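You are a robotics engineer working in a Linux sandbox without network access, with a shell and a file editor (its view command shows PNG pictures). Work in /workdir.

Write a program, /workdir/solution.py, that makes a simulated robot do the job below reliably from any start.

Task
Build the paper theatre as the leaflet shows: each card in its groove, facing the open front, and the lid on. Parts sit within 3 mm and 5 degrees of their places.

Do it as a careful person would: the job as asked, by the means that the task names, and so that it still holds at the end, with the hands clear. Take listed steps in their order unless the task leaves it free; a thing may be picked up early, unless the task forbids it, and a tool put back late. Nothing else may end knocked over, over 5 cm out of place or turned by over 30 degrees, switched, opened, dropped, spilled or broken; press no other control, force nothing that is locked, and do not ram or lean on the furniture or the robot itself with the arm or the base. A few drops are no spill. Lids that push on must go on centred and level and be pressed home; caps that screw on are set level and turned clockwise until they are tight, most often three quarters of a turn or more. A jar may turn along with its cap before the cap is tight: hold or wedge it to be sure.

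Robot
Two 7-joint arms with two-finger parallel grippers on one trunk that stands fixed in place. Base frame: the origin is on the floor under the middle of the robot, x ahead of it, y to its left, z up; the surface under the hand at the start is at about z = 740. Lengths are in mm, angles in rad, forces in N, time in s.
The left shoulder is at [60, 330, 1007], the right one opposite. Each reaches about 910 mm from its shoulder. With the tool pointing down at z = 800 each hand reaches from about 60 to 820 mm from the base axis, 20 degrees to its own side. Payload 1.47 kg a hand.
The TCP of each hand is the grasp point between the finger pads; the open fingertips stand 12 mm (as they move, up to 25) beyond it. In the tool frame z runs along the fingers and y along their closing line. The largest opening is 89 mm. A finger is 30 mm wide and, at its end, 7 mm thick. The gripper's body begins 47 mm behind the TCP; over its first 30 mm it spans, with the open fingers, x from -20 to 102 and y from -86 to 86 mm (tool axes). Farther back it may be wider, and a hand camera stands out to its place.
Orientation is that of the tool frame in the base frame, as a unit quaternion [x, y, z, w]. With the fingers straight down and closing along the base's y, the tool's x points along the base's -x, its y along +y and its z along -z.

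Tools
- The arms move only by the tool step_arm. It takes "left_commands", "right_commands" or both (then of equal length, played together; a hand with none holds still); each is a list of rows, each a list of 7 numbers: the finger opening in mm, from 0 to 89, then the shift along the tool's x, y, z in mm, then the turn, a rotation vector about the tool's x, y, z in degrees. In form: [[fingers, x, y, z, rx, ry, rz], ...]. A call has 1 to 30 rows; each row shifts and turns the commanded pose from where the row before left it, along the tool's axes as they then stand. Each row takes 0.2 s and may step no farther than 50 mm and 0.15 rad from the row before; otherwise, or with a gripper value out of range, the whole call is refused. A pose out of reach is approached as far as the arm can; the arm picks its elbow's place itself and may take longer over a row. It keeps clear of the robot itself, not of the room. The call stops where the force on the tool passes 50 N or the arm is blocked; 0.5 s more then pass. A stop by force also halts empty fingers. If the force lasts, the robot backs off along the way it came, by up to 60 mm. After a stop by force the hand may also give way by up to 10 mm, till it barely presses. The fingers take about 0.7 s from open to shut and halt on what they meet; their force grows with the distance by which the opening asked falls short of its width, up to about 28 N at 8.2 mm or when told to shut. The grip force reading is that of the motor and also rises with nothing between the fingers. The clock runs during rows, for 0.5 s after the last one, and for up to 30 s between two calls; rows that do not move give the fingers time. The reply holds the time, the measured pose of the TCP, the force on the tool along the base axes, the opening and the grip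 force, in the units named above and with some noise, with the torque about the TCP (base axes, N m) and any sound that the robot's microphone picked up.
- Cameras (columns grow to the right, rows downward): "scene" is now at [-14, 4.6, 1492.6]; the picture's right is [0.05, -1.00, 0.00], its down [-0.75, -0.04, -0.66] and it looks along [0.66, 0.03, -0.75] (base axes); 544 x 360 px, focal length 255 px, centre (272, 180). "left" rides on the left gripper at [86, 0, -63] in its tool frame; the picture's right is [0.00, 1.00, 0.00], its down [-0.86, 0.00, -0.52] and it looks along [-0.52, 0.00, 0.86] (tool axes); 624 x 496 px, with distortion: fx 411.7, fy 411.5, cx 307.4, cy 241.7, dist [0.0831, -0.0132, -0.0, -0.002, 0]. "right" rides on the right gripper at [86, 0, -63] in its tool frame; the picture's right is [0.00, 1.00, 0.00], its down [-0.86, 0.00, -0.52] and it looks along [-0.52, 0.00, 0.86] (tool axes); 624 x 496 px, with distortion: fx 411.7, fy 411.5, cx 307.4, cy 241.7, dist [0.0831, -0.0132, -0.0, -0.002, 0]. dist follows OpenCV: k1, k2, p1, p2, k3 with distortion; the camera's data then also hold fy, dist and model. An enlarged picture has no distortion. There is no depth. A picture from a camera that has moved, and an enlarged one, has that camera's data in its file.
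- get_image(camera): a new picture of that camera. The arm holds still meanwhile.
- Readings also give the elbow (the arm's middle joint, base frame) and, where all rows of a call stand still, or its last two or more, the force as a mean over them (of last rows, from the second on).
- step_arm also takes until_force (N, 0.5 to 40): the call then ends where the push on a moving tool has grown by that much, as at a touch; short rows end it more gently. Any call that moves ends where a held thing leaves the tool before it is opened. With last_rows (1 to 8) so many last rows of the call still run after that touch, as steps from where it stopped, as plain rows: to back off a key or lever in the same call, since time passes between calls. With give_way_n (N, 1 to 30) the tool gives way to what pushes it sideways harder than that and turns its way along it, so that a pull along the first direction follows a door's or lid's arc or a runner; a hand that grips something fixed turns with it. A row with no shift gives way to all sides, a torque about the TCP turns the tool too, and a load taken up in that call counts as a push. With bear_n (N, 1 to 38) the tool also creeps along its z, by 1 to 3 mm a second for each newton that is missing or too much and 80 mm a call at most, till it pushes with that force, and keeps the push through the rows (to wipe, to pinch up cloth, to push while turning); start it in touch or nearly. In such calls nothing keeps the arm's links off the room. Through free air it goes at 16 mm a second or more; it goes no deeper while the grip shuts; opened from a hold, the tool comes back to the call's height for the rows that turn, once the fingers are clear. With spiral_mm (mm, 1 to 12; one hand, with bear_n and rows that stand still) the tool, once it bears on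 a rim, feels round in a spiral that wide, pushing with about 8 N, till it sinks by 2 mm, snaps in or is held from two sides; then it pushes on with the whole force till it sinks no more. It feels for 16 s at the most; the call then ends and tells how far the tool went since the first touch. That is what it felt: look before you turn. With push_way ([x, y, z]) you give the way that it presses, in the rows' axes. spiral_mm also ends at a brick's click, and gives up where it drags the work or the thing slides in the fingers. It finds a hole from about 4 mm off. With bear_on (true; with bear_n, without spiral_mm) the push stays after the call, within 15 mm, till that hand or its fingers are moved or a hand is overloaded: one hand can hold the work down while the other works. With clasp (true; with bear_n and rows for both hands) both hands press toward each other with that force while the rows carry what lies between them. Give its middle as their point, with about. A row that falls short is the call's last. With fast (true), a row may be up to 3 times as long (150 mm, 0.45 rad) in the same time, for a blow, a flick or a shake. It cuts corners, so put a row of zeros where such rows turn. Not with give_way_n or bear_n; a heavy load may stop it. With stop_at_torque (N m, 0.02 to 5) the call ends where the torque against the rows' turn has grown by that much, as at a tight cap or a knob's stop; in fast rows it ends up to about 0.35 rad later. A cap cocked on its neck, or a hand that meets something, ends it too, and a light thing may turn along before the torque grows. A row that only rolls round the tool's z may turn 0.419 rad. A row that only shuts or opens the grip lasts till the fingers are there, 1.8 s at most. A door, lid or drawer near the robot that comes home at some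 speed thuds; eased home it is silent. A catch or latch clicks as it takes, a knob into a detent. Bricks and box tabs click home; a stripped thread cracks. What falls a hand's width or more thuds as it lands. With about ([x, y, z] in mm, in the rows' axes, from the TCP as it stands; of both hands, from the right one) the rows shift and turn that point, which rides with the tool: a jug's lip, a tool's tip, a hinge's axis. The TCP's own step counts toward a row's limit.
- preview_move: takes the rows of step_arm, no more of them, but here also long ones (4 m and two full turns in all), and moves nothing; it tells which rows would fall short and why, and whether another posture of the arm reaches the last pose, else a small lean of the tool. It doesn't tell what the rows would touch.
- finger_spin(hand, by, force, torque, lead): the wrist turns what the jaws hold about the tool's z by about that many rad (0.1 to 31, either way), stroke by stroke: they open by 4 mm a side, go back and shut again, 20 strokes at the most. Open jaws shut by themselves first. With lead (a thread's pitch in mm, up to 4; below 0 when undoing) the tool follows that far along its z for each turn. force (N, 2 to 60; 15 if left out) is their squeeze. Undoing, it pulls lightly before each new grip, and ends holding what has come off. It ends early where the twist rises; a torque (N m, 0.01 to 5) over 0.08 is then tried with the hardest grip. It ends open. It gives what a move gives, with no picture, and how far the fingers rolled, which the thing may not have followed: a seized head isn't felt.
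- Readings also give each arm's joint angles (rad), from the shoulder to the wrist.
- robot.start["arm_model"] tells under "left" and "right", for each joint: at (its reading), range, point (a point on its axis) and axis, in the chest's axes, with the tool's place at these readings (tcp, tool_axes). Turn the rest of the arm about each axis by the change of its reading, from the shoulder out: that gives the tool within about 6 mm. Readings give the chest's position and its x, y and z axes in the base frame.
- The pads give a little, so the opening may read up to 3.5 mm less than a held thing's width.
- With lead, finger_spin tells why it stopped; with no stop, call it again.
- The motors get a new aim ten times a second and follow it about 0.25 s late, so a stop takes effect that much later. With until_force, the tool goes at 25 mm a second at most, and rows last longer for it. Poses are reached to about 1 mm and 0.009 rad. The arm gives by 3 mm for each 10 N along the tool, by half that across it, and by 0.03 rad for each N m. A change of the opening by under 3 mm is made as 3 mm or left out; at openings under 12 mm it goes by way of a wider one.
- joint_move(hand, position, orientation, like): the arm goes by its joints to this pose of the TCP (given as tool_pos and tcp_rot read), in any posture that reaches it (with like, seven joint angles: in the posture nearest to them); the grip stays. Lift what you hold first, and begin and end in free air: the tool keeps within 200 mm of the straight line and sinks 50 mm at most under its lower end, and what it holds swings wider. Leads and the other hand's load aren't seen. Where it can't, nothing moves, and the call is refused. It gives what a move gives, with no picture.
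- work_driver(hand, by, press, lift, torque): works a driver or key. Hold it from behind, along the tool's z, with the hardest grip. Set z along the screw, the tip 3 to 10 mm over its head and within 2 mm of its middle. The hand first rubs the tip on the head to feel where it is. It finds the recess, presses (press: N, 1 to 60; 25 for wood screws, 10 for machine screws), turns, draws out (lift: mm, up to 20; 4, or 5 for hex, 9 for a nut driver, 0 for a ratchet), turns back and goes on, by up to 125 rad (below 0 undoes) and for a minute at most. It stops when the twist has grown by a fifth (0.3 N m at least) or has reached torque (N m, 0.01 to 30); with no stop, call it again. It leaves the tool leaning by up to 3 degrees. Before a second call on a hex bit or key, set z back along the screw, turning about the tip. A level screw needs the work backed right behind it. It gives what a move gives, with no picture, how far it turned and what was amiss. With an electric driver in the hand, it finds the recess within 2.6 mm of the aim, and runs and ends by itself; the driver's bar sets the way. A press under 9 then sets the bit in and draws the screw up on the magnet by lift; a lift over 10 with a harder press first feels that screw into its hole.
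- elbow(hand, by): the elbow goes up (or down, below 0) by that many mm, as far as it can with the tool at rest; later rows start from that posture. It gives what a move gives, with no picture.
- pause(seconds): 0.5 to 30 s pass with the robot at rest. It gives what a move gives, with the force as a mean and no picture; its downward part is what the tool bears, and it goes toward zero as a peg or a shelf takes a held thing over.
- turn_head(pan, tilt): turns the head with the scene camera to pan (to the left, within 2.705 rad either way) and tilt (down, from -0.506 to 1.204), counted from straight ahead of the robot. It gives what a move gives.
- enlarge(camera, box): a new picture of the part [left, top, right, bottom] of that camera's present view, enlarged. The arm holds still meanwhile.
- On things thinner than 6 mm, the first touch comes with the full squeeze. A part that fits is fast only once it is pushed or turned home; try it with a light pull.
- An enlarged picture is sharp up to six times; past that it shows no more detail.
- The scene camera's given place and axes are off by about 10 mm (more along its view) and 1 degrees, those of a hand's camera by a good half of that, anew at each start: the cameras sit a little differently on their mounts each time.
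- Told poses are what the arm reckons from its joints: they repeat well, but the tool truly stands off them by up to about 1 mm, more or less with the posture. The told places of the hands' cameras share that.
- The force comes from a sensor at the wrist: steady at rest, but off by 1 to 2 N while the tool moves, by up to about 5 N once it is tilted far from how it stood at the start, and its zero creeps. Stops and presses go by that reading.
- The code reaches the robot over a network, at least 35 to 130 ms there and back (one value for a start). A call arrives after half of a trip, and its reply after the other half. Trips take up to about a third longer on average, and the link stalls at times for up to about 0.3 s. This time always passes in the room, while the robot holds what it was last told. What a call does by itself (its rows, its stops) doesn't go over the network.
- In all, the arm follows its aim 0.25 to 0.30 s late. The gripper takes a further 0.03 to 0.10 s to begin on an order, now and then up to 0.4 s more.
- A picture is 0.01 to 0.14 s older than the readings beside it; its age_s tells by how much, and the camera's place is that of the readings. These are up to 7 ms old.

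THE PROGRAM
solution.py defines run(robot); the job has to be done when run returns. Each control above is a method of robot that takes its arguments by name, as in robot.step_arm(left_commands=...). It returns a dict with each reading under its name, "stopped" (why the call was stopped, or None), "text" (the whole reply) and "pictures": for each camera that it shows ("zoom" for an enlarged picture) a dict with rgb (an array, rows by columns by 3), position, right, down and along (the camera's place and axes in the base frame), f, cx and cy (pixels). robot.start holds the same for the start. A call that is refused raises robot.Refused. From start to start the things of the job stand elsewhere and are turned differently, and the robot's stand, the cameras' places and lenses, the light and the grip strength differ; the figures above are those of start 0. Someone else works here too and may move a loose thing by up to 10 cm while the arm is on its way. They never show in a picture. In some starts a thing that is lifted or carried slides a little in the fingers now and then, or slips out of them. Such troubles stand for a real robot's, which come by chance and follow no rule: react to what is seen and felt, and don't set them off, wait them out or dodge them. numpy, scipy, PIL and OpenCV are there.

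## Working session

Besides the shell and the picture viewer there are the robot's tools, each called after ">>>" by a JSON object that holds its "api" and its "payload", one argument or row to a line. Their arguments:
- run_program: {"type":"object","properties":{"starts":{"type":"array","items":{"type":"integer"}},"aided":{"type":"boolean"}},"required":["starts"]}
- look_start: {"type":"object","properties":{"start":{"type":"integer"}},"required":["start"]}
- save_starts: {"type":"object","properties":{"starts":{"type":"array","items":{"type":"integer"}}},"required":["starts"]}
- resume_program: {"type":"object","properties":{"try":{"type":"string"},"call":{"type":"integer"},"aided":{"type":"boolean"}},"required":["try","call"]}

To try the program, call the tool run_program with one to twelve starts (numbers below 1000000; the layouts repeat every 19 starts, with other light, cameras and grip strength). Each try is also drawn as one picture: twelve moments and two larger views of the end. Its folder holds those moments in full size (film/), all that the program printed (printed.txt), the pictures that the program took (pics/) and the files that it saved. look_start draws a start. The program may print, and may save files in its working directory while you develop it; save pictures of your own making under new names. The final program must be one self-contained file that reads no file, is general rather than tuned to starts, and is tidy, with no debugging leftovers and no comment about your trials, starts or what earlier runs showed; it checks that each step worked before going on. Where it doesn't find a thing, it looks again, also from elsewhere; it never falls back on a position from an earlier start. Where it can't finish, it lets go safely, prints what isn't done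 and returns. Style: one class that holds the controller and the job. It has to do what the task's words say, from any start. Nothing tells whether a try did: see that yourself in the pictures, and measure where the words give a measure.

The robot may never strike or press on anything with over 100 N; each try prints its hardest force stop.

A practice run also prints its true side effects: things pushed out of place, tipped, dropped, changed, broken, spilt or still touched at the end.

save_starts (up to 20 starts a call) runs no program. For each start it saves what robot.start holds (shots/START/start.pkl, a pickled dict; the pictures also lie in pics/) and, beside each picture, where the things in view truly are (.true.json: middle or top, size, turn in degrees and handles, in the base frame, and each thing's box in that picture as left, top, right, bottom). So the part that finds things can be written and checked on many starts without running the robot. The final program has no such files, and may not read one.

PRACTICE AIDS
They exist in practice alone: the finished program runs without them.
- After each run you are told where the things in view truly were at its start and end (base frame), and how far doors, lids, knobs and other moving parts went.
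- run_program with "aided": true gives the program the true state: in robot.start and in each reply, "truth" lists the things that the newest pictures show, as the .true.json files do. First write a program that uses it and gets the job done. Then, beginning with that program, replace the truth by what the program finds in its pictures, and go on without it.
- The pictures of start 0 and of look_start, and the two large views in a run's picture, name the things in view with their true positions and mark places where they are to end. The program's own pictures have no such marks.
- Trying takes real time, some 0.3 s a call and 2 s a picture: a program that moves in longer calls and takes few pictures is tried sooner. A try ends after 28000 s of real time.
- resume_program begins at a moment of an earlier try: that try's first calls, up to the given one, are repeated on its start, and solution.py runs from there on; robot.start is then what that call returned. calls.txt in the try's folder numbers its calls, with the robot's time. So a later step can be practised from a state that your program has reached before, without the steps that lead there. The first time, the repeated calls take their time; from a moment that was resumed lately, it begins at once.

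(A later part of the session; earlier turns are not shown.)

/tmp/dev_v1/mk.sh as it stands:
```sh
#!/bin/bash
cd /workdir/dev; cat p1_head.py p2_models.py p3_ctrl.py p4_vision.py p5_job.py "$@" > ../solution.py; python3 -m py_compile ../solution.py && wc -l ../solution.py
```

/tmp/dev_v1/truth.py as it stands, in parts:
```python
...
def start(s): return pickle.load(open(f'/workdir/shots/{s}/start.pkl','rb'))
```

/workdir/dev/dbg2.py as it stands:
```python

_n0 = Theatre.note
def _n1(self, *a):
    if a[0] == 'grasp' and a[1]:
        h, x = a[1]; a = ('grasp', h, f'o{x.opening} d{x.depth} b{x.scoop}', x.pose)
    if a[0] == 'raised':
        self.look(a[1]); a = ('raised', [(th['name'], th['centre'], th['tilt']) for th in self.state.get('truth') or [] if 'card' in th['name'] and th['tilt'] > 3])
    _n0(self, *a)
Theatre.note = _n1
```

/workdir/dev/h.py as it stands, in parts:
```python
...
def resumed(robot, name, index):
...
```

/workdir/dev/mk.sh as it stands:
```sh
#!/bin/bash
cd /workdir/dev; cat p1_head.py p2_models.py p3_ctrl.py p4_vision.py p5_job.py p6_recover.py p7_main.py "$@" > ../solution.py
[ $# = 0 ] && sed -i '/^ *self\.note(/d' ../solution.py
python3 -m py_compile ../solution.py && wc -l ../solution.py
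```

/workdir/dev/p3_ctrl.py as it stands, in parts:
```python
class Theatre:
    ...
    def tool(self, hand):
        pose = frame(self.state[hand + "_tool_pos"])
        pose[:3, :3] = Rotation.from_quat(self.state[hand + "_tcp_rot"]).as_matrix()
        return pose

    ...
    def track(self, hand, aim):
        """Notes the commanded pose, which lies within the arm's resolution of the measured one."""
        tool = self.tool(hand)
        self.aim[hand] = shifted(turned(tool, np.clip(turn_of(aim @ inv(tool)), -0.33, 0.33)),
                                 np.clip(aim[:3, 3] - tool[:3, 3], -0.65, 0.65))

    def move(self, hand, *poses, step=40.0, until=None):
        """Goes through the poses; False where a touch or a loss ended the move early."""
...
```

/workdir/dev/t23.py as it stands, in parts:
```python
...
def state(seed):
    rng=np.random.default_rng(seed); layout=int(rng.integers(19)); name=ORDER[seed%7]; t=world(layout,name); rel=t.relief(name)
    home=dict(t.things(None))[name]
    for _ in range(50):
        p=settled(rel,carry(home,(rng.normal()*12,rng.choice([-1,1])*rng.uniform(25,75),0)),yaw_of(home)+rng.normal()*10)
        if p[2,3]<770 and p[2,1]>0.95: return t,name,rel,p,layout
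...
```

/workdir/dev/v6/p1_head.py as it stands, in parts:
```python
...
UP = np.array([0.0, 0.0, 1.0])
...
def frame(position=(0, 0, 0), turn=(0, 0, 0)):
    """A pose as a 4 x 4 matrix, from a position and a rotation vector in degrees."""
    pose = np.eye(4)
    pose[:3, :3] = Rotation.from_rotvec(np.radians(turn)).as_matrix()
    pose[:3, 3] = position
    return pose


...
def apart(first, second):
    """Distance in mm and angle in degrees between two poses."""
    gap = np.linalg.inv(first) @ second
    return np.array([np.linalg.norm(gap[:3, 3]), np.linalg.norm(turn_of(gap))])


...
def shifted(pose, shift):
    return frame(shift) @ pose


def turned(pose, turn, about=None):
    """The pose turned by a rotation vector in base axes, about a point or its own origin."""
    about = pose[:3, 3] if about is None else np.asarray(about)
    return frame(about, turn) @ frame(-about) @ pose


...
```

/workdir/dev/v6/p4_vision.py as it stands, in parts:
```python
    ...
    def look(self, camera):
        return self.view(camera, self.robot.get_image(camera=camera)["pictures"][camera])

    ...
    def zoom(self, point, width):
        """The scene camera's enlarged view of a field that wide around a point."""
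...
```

```bash
cd /workdir/dev; cat > x21.py <<'EOF'

def _run(robot):
    t = resumed(robot, '070_start344', 100); h = 'left'; t.opening[h] = 0.0
    t.track(h, t.tool(h)); start = shifted(t.aim[h], -2.2 * UP); way = np.array([-0.48, 0.875, 0])
    def log(tag): print(tag, np.round(t.tool(h)[:3, 3], 1), np.round(apart(t.aim[h], t.tool(h)), 1), t.state['left_wrist_force'], t.state['left_joint angles'], t.state['stopped'])
    for s in range(0, 70, 10):
        try: ok = t.move(h, shifted(start, way * s), step=2.5)
        except RuntimeError as e: print(e); ok = False
        log(s)
        if not ok: break
    t.look('scene'); t.zoom((300, 330, 900), 700)
    t.move(h, shifted(t.tool(h), UP * 30)); 
    for lean in (10, 20):
        for s in (0, 40, 80):
            p = turned(shifted(start, way * s + UP * 30), (0, lean, 0))
            try: t.move(h, p, step=10)
            except RuntimeError as e: print(e)
            log((lean, s))
EOF
./mk.sh debug.py dbg2.py h.py x21.py
```

```text
1840 ../solution.py
```

>>> {"api": "resume_program", "payload": {
  "try": "070_start344",
  "call": 316
}}

```text
start 344: the program ran to its end; ended at 742 s after 11 calls; force stops 0; side effects: none; picture: runs/071_start344/film.png
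truly, at the start (base frame, mm): theatre case middle [648.0, 136.0, 791.0], turned -84.0 degrees; sky card middle [747.0, -169.0, 791.0], turned -81.0 degrees; mountain card middle [609.0, 393.0, 791.0], turned -83.0 degrees; pine card middle [672.0, 542.0, 791.0], turned -83.0 degrees; cottage card middle [654.0, -188.0, 791.0], turned -81.0 degrees; orchard card middle [519.0, 523.0, 791.0], turned -83.0 degrees; fence card middle [678.0, -43.0, 791.0], turned -81.0 degrees; arch card middle [766.0, 412.0, 791.0], turned -83.0 degrees; theatre lid middle [550.0, -83.0, 763.0], turned -173.0 degrees; paper theatre parts board middle [624.0, -117.0, 749.0], turned -81.0 degrees
truly, at the end (base frame, mm): theatre case middle [451.0, 102.0, 791.0], turned -90.0 degrees; sky card middle [493.0, 102.0, 797.0], turned -90.0 degrees; mountain card middle [346.0, 415.0, 741.0], turned -152.0 degrees; pine card middle [672.0, 542.0, 791.0], turned -83.0 degrees; cottage card middle [654.0, -188.0, 791.0], turned -81.0 degrees; orchard card middle [518.0, 523.0, 791.0], turned -83.0 degrees; fence card middle [678.0, -43.0, 791.0], turned -81.0 degrees; arch card middle [767.0, 412.0, 791.0], turned -83.0 degrees; theatre lid middle [550.0, -83.0, 763.0], turned -173.0 degrees; paper theatre parts board middle [642.0, 468.0, 749.0], turned -83.0 degrees
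0 [342.6 306.4 766.1] [0.7 0.2] [-1.2, 0.5, 6.6] [0.449, -0.145, -0.408, 2.906, -0.145, 0.377, -0.878] None
10 [340.4 314.2 766. ] [1.1 0.3] [2.0, -3.2, 10.1] [0.428, -0.159, -0.422, 2.92, -0.162, 0.367, -0.897] None
20 [334.6 323.8 766.2] [0.9 0.3] [2.7, -1.8, 12.1] [0.394, -0.182, -0.433, 2.943, -0.197, 0.365, -0.906] None
30 [329.9 331.9 766. ] [1.1 0.3] [2.8, -5.0, 16.0] [0.367, -0.199, -0.445, 2.96, -0.223, 0.361, -0.923] None
40 [325.2 340.4 766. ] [1.1 0.4] [4.5, -5.2, 18.2] [0.346, -0.213, -0.464, 2.969, -0.236, 0.374, -0.953] None
50 [319.8 349.9 765.9] [1.  0.4] [4.1, -5.4, 20.8] [0.311, -0.234, -0.478, 2.985, -0.267, 0.375, -0.97] None
60 [314.7 359.4 765.9] [1.  0.5] [5.1, -7.2, 23.2] [0.276, -0.25, -0.492, 2.998, -0.297, 0.375, -0.99] None
RuntimeError: the left arm fell short of its aim
```

```bash
cd /workdir/dev; cat > x21.py <<'EOF'

def _run(robot):
    t = resumed(robot, '070_start344', 100); h = 'left'; t.opening[h] = 0.0
    t.track(h, t.tool(h)); start = shifted(t.tool(h), -2.2 * UP)
    def log(tag): print(tag, np.round(t.tool(h)[:3, 3], 1), np.round(apart(t.aim[h], t.tool(h)), 1), t.state['left_wrist_force'], t.state['left_joint angles'], t.state['stopped'])
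    for way, lean in (((-0.55, 0.83, 0), 0), ((-0.55, 0.83, 0), 0), ((-0.55, 0.83, 0), 15)):
        p = turned(start, (0, lean, 0), start[:3, 3] - UP * 25)
        try:
            t.move(h, shifted(p, UP * 14)); t.move(h, shifted(p, UP * -5), step=1.5, until=3); p = shifted(t.tool(h), UP * -2.2); log('touch')
            t.move(h, p, shifted(p, np.array(way) * 100), step=2.5); log('end')
        except RuntimeError as e: log(e); print(t.state['text'][:300])
        try: t.move(h, t.aim[h] @ frame((0, 0, -25)), step=5)
        except RuntimeError as e: log(e)
EOF
./mk.sh debug.py dbg2.py h.py x21.py
```

```text
1835 ../solution.py
```

>>> {"api": "resume_program", "payload": {
  "try": "070_start344",
  "call": 316
}}

```text
start 344: the program ran to its end; ended at 779 s after 19 calls; force stops 0; side effects: none; picture: runs/072_start344/film.png
truly, at the start (base frame, mm): theatre case middle [648.0, 136.0, 791.0], turned -84.0 degrees; sky card middle [747.0, -169.0, 791.0], turned -81.0 degrees; mountain card middle [609.0, 393.0, 791.0], turned -83.0 degrees; pine card middle [672.0, 542.0, 791.0], turned -83.0 degrees; cottage card middle [654.0, -188.0, 791.0], turned -81.0 degrees; orchard card middle [519.0, 523.0, 791.0], turned -83.0 degrees; fence card middle [678.0, -43.0, 791.0], turned -81.0 degrees; arch card middle [766.0, 412.0, 791.0], turned -83.0 degrees; theatre lid middle [550.0, -83.0, 763.0], turned -173.0 degrees; paper theatre parts board middle [624.0, -117.0, 749.0], turned -81.0 degrees
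truly, at the end (base frame, mm): theatre case middle [451.0, 102.0, 791.0], turned -90.0 degrees; sky card middle [493.0, 102.0, 797.0], turned -90.0 degrees; mountain card middle [324.0, 462.0, 741.0], turned -165.0 degrees; pine card middle [672.0, 542.0, 791.0], turned -83.0 degrees; cottage card middle [654.0, -188.0, 791.0], turned -81.0 degrees; orchard card middle [518.0, 523.0, 791.0], turned -83.0 degrees; fence card middle [678.0, -43.0, 791.0], turned -81.0 degrees; arch card middle [767.0, 412.0, 791.0], turned -83.0 degrees; theatre lid middle [550.0, -83.0, 763.0], turned -173.0 degrees; paper theatre parts board middle [642.0, 468.0, 749.0], turned -83.0 degrees
touch [342.3 306.4 766.2] [0.7 0. ] [0.8, 0.3, 1.3] [0.447, -0.148, -0.407, 2.908, -0.145, 0.377, -0.88] None
end [286.4 389.7 764.8] [1.  0.1] [0.7, 0.2, 0.8] [0.126, -0.333, -0.532, 3.06, -0.422, 0.408, -1.047] None
touch [341.7 306.6 764.6] [0.9 0. ] [0.8, 0.1, 1.5] [0.433, -0.141, -0.391, 2.909, -0.136, 0.368, -0.887] None
end [286.6 390.5 765.6] [0.9 0.3] [2.5, -1.6, 9.3] [0.108, -0.339, -0.517, 3.063, -0.419, 0.407, -1.052] None
touch [348.  306.5 766.6] [0.9 0.4] [0.9, 0.7, 1.3] [0.461, 0.024, -0.389, 2.667, 0.047, 0.712, -1.025] None
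end [294.1 391.5 766.6] [1.1 0. ] [0.9, 0.7, 0.9] [0.278, -0.133, -0.525, 2.829, -0.194, 0.691, -1.126] None
```

```bash
cd /workdir/dev; sed -n '/def grasps/,/def untried/p;/def pick_up/,/sliding a card/p;/def recover_card/,$p' p6_recover.py; grep -n "card_holds" p*_head.py p2_models.py p3_ctrl.py p5_job.py p6_recover.py
```

```text
    def grasps(self, relief, card):
        """Holds on a lying or leaning card that keep the hand clear of everything, as (hand, hold), the best first."""
        poses = card @ np.array([hold.pose for hold in self.card_holds])
        openings = np.array([hold.opening for hold in self.card_holds])
        needed = np.array([-1.0 if hold.scoop else 1.5 for hold in self.card_holds])
        steepest = np.array([(0.76 if hold.depth >= DEEP else 0.7) if hold.scoop else 1.0
                             for hold in self.card_holds])
        room = np.full(len(poses), -np.inf)
        for opening in set(openings):
            chosen = (openings == opening) & (-poses[:, 2, 2] > 0.4) & (-poses[:, 2, 2] <= steepest)
            room[chosen] = 4
            for back in (0, 15, 35):
                way = poses[chosen] @ frame((0, 0, -back))
                room[chosen] = np.minimum(room[chosen], headroom(relief, way, *hand_outline(opening)))
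                chosen &= room > needed
        found = []
        for hand in SIDE:
            fits = (room > needed) & self.can_reach(hand, poses) & self.can_reach(hand, poses @ frame((0, 0, -35)))
            costs = norm(poses[:, :3, 3] - self.arm[hand]["shoulder"], axis=1) / 30 + 30 * poses[:, 2, 2] - 3 * room
            found += [(costs[i] + self.card_holds[i].cost, hand, i) for i in np.flatnonzero(fits)]
        return [(hand, self.card_holds[i]) for _, hand, i in sorted(found)]

    def untried(self, pose):
    def pick_up(self, name, card, hand, hold):
        """Takes a fallen card by a hold and lifts it clear; tells whether the hand has it."""
        self.opening[hand] = hold.opening
        card = self.draw_near(hand, name, card, card @ hold.pose)
        if card is None:
            return False
        grasp = card @ hold.pose
        inward = grasp[:3, 2] * (1, 1, 0) / norm(grasp[:2, 2]) if hold.scoop else np.zeros(3)
        self.tried.append(grasp)
        self.move(hand, shifted(grasp @ frame((0, 0, -30)), -3 * inward))
        self.move(hand, shifted(grasp @ frame((0, 0, 2.5 if hold.scoop else 0)), -3 * inward), step=2.5, until=3)
        short = self.tool(hand)[2, 3] - grasp[2, 3]
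        self.note("short", short)
        if short < 0.4 * hold.depth + 1:
            self.move(hand, shifted(grasp, UP * short + 3 * inward), step=2.5)
            if hold.scoop and hold.depth < DEEP:
                self.stand_up(hand, card, hold, inward)
            self.note("raised", hand)
            self.grip(hand, 0.0)
        if self.holds(hand) and self.state[hand + "_finger_gap"] < (12 if hold.scoop else 4):
            self.move(hand, self.leaned(hand, shifted(self.aim[hand], 70 * UP + 14 * inward)), step=3)
        if not self.holds(hand) or self.state[hand + "_finger_gap"] > 2.3:
            self.let_go(hand)
            return False
        high = shifted(self.aim[hand], UP * (TABLE + 280 - self.aim[hand][2, 3]))
        return self.move(hand, self.leaned(hand, high), step=15)

    # ------------------------------------ sliding a card to where it is taken
    def recover_card(self, name):
        """Takes up a card that has fallen or stuck; gives the hand that has it."""
        self.tried, visited, route = [], [], []
        for _ in range(50):
            card = self.find_fallen(name)
            visited.append(card[:3, 3])
            grasp = self.best_grasp(self.relief(name), card)
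            self.note("grasp", grasp)
            if grasp:
                if self.pick_up(name, card, *grasp):
                    return grasp[0]
                continue
            if self.edge_places is None:
                self.measure_table(name)
            relief = self.relief(name)
            stroke = self.next_stroke(relief, name, card, route)
            if not stroke:
                route = self.plan_route(relief, name, card, visited)
                stroke = self.next_stroke(relief, name, card, route)
            if stroke:
                self.drag(name, card, *stroke)
            elif self.tried:
                self.tried, visited = [], []
            else:
                break
        raise LookupError(f"the {name} card could not be taken up")

    # ------------------------------------------ turning a card the right way

    def meeting_pose(self, hand, flip=180):
        """Where a hand holds a card in the air for the head to see and the other hand to take."""
        middle = frame((430, 0, TABLE + 240), (-45 * SIDE[hand], 0, 0))
        return middle @ pointing_down(UP * 55, 90 * SIDE[hand] + flip)

    def show(self, hand, name, held, pose):
        """Holds a card before the head; gives the picture and the card's pose in the hand."""
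        self.travel(hand, pose)
        if not self.holds(hand):
            raise RuntimeError(f"the {name} card slipped out of the fingers")
        card = self.tool(hand) @ held
        view = self.zoom(card[:3, 3], 330)
        sure, card = self.locate(view, name, card, 60, 90, PINCHED, axes=card[:3, [2, 0, 1]])
        if sure < 0.5:
            raise RuntimeError(f"the {name} card was not made out in the hand")
        return view, inv(self.tool(hand)) @ card

    def read_faces(self, hand, name):
        """Looks at both faces of a held card; gives its pose in the hand with top and front right."""
        colour, having, lacking = MARKS[name]
        held, readings = inv(edge_hold(0, 0)), []
        for flip in (0, 180):
            view, held = self.show(hand, name, held, self.meeting_pose(hand, flip))
            for turn in ((0, 0, 0), (180, 0, 0), (0, 180, 0), (0, 0, 180)):
                local = inv(self.eye(view)) @ self.tool(hand) @ held @ frame(turn=turn)
                if local[:3, 1] @ local[:3, 3] > 0:
                    shades = [sample(tone(view, colour), project(view, carry(local, np.insert(marks, 1, 0, 1)))).mean()
                              for marks in (having, lacking)]
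                    readings.append((shades[0] - shades[1], turn))
        self.note("faces", name, readings)
        return held @ frame(turn=max(readings)[1])

    def hand_over(self, hand, name, held, edge):
        """The other hand takes a held card by the middle of an edge; gives the card's pose in it."""
        taker = OTHER[hand]
        holds = [edge_hold(edge, flip) for flip in (0, 180)]
        hold = min(holds, key=lambda hold: (self.meeting_pose(taker) @ inv(held @ hold))[2, 2])
        _, held = self.show(hand, name, held, self.meeting_pose(taker) @ inv(held @ hold))
        grasp = self.tool(hand) @ held @ hold
        self.opening[taker] = 30.0
        self.move(taker, grasp @ frame((0, 0, -120)), grasp @ frame((0, 0, -40)))
        if not (self.move(taker, grasp, step=5, until=4) and self.grip(taker, 0.0) > 0.5):
            self.let_go(taker)
            raise RuntimeError(f"the {name} card was not handed over")
        self.note("both", self.state["left_wrist_force"], self.state["right_wrist_force"])
        self.grip(hand, 30.0)
        self.move(hand, self.aim[hand] @ frame((0, 0, -90)))
        self.park(hand)
        return inv(hold)

    def regain_card(self, name):
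        """Gets a card, held askew or fallen, well by its top edge; gives the hand and the card's pose in it."""
        self.check_places()
        hand = next(filter(self.holds, SIDE), None) or self.recover_card(name)
        held = self.read_faces(hand, name)
        for _ in range(4):
            tip, axis = carry(inv(held), (0, 0, FINGERTIP)), inv(held)[:3, 2]
            if abs(tip[0]) < 25 and 10 < CARD[2] - tip[2] < 30 and -axis[2] > 0.93:
                return hand, held
            outward = [card_edge(edge)[:3, 2] for edge in range(4)]
            edge = min((0, 1, 3), key=lambda edge: abs(outward[edge] @ axis) - 0.3 * (edge == 0))
            hand, held = OTHER[hand], self.hand_over(hand, name, held, edge)
        raise RuntimeError(f"the {name} card could not be turned upright")
p2_models.py:377:def card_holds():
p3_ctrl.py:23:        self.card_holds = card_holds()
p6_recover.py:119:        poses = card @ np.array([hold.pose for hold in self.card_holds])
p6_recover.py:120:        openings = np.array([hold.opening for hold in self.card_holds])
p6_recover.py:121:        needed = np.array([-1.0 if hold.scoop else 1.5 for hold in self.card_holds])
p6_recover.py:123:                             for hold in self.card_holds])
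p6_recover.py:136:            found += [(costs[i] + self.card_holds[i].cost, hand, i) for i in np.flatnonzero(fits)]
p6_recover.py:137:        return [(hand, self.card_holds[i]) for _, hand, i in sorted(found)]
```

```bash
cd /workdir/dev; ls; cat mk.sh; wc -l p*.py; cat p1_head.py p3_ctrl.py
```

```text
backup_v1.py
base.py
cases.py
casts.pkl
chk_053.png
chk_321.png
col.py
data.py
dbg2.py
debug.py
dims.py
e1.py
e2.py
e3.py
e4.py
e5.py
e6.py
e7.py
e8.py
e9.py
ed.py
edges.pkl
fallen.pkl
final_053.py
final_068.py
h.py
inj.py
landings.pkl
last.py
lay.png
lay.py
lay2.py
lg.sh
lib.py
m.png
m2.png
mg.py
mk.sh
mm.png
mm.py
mont.py
p1_head.py
p2_models.py
p2_v2.py
p2_v4.py
p3_ctrl.py
p4_vision.py
p5_job.py
p5_old.py
p6_old.py
p6_recover.py
p6_v2.py
p6_v3.py
p6_v4.py
p7_main.py
plot.py
raised.py
rs.sh
sm.sh
st.py
t1.py
t10.py
t11.py
t12.py
t13.py
t14.py
t15.py
t16.py
t17.py
t18.py
t19.py
t2.py
t20.py
t21.py
t22.py
t23.out
t23.py
t24.py
t25.py
t26.py
t27.py
t28.py
t3.py
t30.py
t31.py
t32.py
t33.py
t34.py
t35.py
t36.py
t37.py
t38.py
t39.py
t4.py
t5.py
t6.py
t7.py
t8.py
t9.py
truth.py
tw.py
unused.py
v5
v6
vis0.py
x1.py
x10.py
x11.py
x12.py
x13.py
x14.py
x15.py
x16.py
x17.py
x18.py
x19.py
x2.py
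x20.py
x21.py
x3.py
x4.py
x5.py
x6.py
x7.py
x8.py
x9.py
#!/bin/bash
cd /workdir/dev; cat p1_head.py p2_models.py p3_ctrl.py p4_vision.py p5_job.py p6_recover.py p7_main.py "$@" > ../solution.py
[ $# = 0 ] && sed -i '/^ *self\.note(/d' ../solution.py
python3 -m py_compile ../solution.py && wc -l ../solution.py
    78 p1_head.py
   398 p2_models.py
   363 p2_v2.py
   392 p2_v4.py
   183 p3_ctrl.py
   162 p4_vision.py
   403 p5_job.py
   333 p5_old.py
   248 p6_old.py
   424 p6_recover.py
   381 p6_v2.py
   377 p6_v3.py
   388 p6_v4.py
    31 p7_main.py
    10 plot.py
  4171 total
"""Builds the paper theatre: seven cards into their grooves, back to front, then the lid."""
from collections import namedtuple
from contextlib import contextmanager, suppress
from functools import cache
from heapq import heappop, heappush
from itertools import product

import cv2
import numpy as np
from scipy.spatial import ConvexHull
from scipy.spatial.transform import Rotation
from scipy.stats import siegelslopes

SIDE = {"left": 1, "right": -1}
OTHER = {"left": "right", "right": "left"}
UP = np.array([0.0, 0.0, 1.0])
TABLE = 740.0
OPEN = 89.0

# A way to take a fallen card; scoop is the card's length from the edge taken, or 0 for a pinch.
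Hold = namedtuple("Hold", "cost opening depth scoop pose")


def frame(position=(0, 0, 0), turn=(0, 0, 0)):
    """A pose as a 4 x 4 matrix, from a position and a rotation vector in degrees."""
    pose = np.eye(4)
    pose[:3, :3] = Rotation.from_rotvec(np.radians(turn)).as_matrix()
    pose[:3, 3] = position
    return pose


def upright(position, yaw):
    return frame(position, (0, 0, yaw))


def pointing_down(position, yaw):
    return upright(position, yaw) @ frame(turn=(0, 180, 0))


def turn_of(pose):
    return np.degrees(Rotation.from_matrix(pose[:3, :3]).as_rotvec())


def yaw_of(pose):
    return np.degrees(np.arctan2(-pose[0, 1], pose[1, 1]))


def wrap(angle):
    return (angle + 180.0) % 360.0 - 180.0


def levelled(pose, height=TABLE):
    return upright((*pose[:2, 3], height), yaw_of(pose))


def apart(first, second):
    """Distance in mm and angle in degrees between two poses."""
    gap = np.linalg.inv(first) @ second
    return np.array([np.linalg.norm(gap[:3, 3]), np.linalg.norm(turn_of(gap))])


def carry(pose, points):
    return np.asarray(points, float) @ pose[:3, :3].T + pose[:3, 3]


def shifted(pose, shift):
    return frame(shift) @ pose


def turned(pose, turn, about=None):
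    """The pose turned by a rotation vector in base axes, about a point or its own origin."""
    about = pose[:3, 3] if about is None else np.asarray(about)
    return frame(about, turn) @ frame(-about) @ pose


inv = np.linalg.inv
norm = np.linalg.norm



class Theatre:
    """The controller and the job.

    A step that another try may mend raises RuntimeError; LookupError means that nothing is left to try.
    """

    def __init__(self, robot):
        self.robot = robot
        self.state = robot.start
        self.opening = {hand: OPEN for hand in SIDE}
        self.aim = {hand: self.tool(hand) for hand in SIDE}
        self.arm = {hand: self.measure_arm(hand) for hand in SIDE}
        self.mount = {camera: np.eye(4) for camera in ("scene", *SIDE)}
        self.gains = dict.fromkeys(self.mount)
        self.models = {"case": case_model(), "lid": lid_model()}
        for name in ORDER:
            self.models[name] = card_model(name, in_stand=False)
            self.models["standing " + name] = card_model(name, in_stand=True)
        for board, stands in STANDS.items():
            self.models[board] = board_model(stands)
        self.card_holds = card_holds()
        self.overview, self.tiles = None, []
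        self.place = {}
        self.waiting = list(ORDER)
        self.table, self.edge_places = upright((BODY[0][1][0], 0, TABLE), 0), None
        self.last_seen, self.tried = None, []

    @contextmanager
    def trying(self):
        """Ends a try at a step where it goes wrong in a way that another try may mend."""
        try:
            yield
        except RuntimeError as trouble:
            print(f"Trying again, as {trouble}.")

    # ------------------------------------------------------------------ arms

    def measure_arm(self, hand):
        """Shoulder, greatest stretch, and the wrist's place behind and beside the tool."""
        model = self.robot.start["arm_model"][hand]
        points, axis = np.array(model["point"]), np.array(model["axis"][6])
        wrist = points[5] - model["tcp"]
        return {"shoulder": points[1] + self.robot.start["chest position"],
                "stretch": norm(points[3] - points[1]) + norm(points[4] - points[3]),
                "behind": abs(wrist @ axis), "beside": norm(np.cross(wrist, axis))}

    def tool(self, hand):
        pose = frame(self.state[hand + "_tool_pos"])
        pose[:3, :3] = Rotation.from_quat(self.state[hand + "_tcp_rot"]).as_matrix()
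        return pose

    def spare_reach(self, hand, pose):
        arm, axis = self.arm[hand], pose[..., :3, 2]
        line = pose[..., :3, 3] - arm["behind"] * axis - arm["shoulder"]
        across = norm(np.cross(line, axis), axis=-1) - arm["beside"]
        return arm["stretch"] - 13.0 - np.hypot((line * axis).sum(-1), across)

    def can_reach(self, hand, poses):
        """Which poses are neither too far off nor too near the shoulder, and within the roll's range."""
        line = poses[..., :3, 3] - self.arm[hand]["shoulder"]
        wrist = (line - self.arm[hand]["behind"] * poses[..., :3, 2])[..., :2]
        facing = (poses[..., :2, 0] * wrist).sum(-1) / norm(wrist, axis=-1)
        return ((self.spare_reach(hand, poses) > 0) & (facing > -0.94)
                & (np.minimum(norm(wrist, axis=-1), norm(line[..., :2], axis=-1)) > 235))

    def leaned(self, hand, pose, outward=None, about=None):
        """The pose with the wrist leaned toward the shoulder just as far as reach asks."""
        if outward is None:
            outward = pose[:3, 3] - self.arm[hand]["shoulder"]
        axis = np.cross(outward, UP)
        for lean in np.arange(0.0, 45.0, 0.5):
            trial = turned(pose, axis / norm(axis) * lean, about)
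            if self.spare_reach(hand, trial) >= 0:
                return trial
        raise RuntimeError(f"a place is out of the {hand} arm's reach")

    def split(self, hand, pose):
        """Position, tilt, yaw and wrist roll; the yaw is counted on through the roll's range."""
        axis = np.cross(-UP, pose[:3, 2])
        tilt = axis / max(norm(axis), 1e-9) * np.degrees(np.arccos(np.clip(-pose[2, 2], -1, 1)))
        line = pose[:3, 3] - self.arm[hand]["shoulder"]
        bearing = heading(line)
        roll = wrap(yaw_of(turned(pose, -tilt)) - bearing - 180.0)
        return np.r_[pose[:3, 3], tilt, bearing + 180.0 + roll], roll

    def rows(self, hand, poses, step, turn=8.0):
        """Rows of step_arm that lead through the poses."""
        last = self.aim[hand]
        start, roll = self.split(hand, last)
        joint = SIDE[hand] * np.degrees(self.state[hand + "_joint angles"][6])
        start[6] += 360.0 * round((joint - roll) / 360.0)
        rows = []
        for pose in poses:
            end = self.split(hand, pose)[0]
            if abs(wrap(end[6] - start[6])) < 20:
                end[6] = start[6] + wrap(end[6] - start[6])
            way = end - start
            count = int(np.ceil(max(norm(way[:3]) / step, (norm(way[3:6]) + abs(way[6])) / turn, 1)))
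            for i in range(1, count + 1):
                at = start + way * i / count
                here = turned(pointing_down(at[:3], at[6]), at[3:6])
                change = inv(last) @ here
                rows.append([self.opening[hand], *change[:3, 3], *turn_of(change)])
                last = here
            start = end
        return rows

    def play(self, hand, rows, **options):
        for first in range(0, len(rows), 30):
            part = [[float(value) for value in row] for row in rows[first:first + 30]]
            self.state = self.robot.step_arm(**{hand + "_commands": part}, **options)
            if self.state["stopped"]:
                return False
        return True

    def still(self, hand, count=2):
        return [[self.opening[hand], 0, 0, 0, 0, 0, 0]] * count

    def track(self, hand, aim):
        """Notes the commanded pose, which lies within the arm's resolution of the measured one."""
        tool = self.tool(hand)
        self.aim[hand] = shifted(turned(tool, np.clip(turn_of(aim @ inv(tool)), -0.33, 0.33)),
                                 np.clip(aim[:3, 3] - tool[:3, 3], -0.65, 0.65))

    def move(self, hand, *poses, step=40.0, until=None):
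        """Goes through the poses; False where a touch or a loss ended the move early."""
        options = {"until_force": until} if until else {}
        carrying = self.holds(hand)
        arrived = self.play(hand, self.rows(hand, poses, step) + self.still(hand), **options)
        if not arrived:
            self.rest()
        self.track(hand, poses[-1])
        if carrying:
            self.last_seen = self.tool(hand)[:3, 3]
        if arrived and not until and (apart(poses[-1], self.tool(hand)) > (8, 3)).any():
            raise RuntimeError(f"the {hand} arm fell short of its aim")
        return arrived

    def rest(self, seconds=0.5):
        self.state = self.robot.pause(seconds=seconds)

    def grip(self, hand, opening):
        self.opening[hand] = opening
        self.play(hand, self.still(hand, 4))
        self.track(hand, self.aim[hand])
        return self.state[hand + "_finger_gap"]

    def holds(self, hand):
        return self.opening[hand] == 0 and self.state[hand + "_finger_gap"] > 0.5

    def load(self, hand):
        return -self.state[hand + "_wrist_force"][2]

    def let_go(self, hand):
        """Lowers what a hand holds until it rests, opens the fingers and draws back."""
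        if self.holds(hand):
            drop = max(self.aim[hand][2, 3] - TABLE - FINGERTIP, 0)
            self.move(hand, shifted(self.aim[hand], -drop * UP), step=5, until=4)
        if self.opening[hand] == 0:
            self.grip(hand, self.state[hand + "_finger_gap"] + 18)
        self.move(hand, self.leaned(hand, self.aim[hand] @ frame((0, 0, -35))), step=10)

    def empty_hands(self):
        for hand in filter(self.holds, SIDE):
            self.let_go(hand)

    def parking(self, hand):
        return pointing_down((540, 500 * SIDE[hand], TABLE + 290), 90 * SIDE[hand])

    def unfold(self, hand):
        """From any posture to the parking place, with the elbow up and the wrist mid-range."""
        pose = self.parking(hand)
        try:
            self.state = self.robot.joint_move(
                hand=hand, position=pose[:3, 3].tolist(),
                orientation=Rotation.from_matrix(pose[:3, :3]).as_quat().tolist(),
                like=[-0.25, 0.15, -0.1, 1.75, 0.0, 1.25, -1.9])
        except self.robot.Refused:
            pass
        self.track(hand, pose)
        self.move(hand, pose)
```

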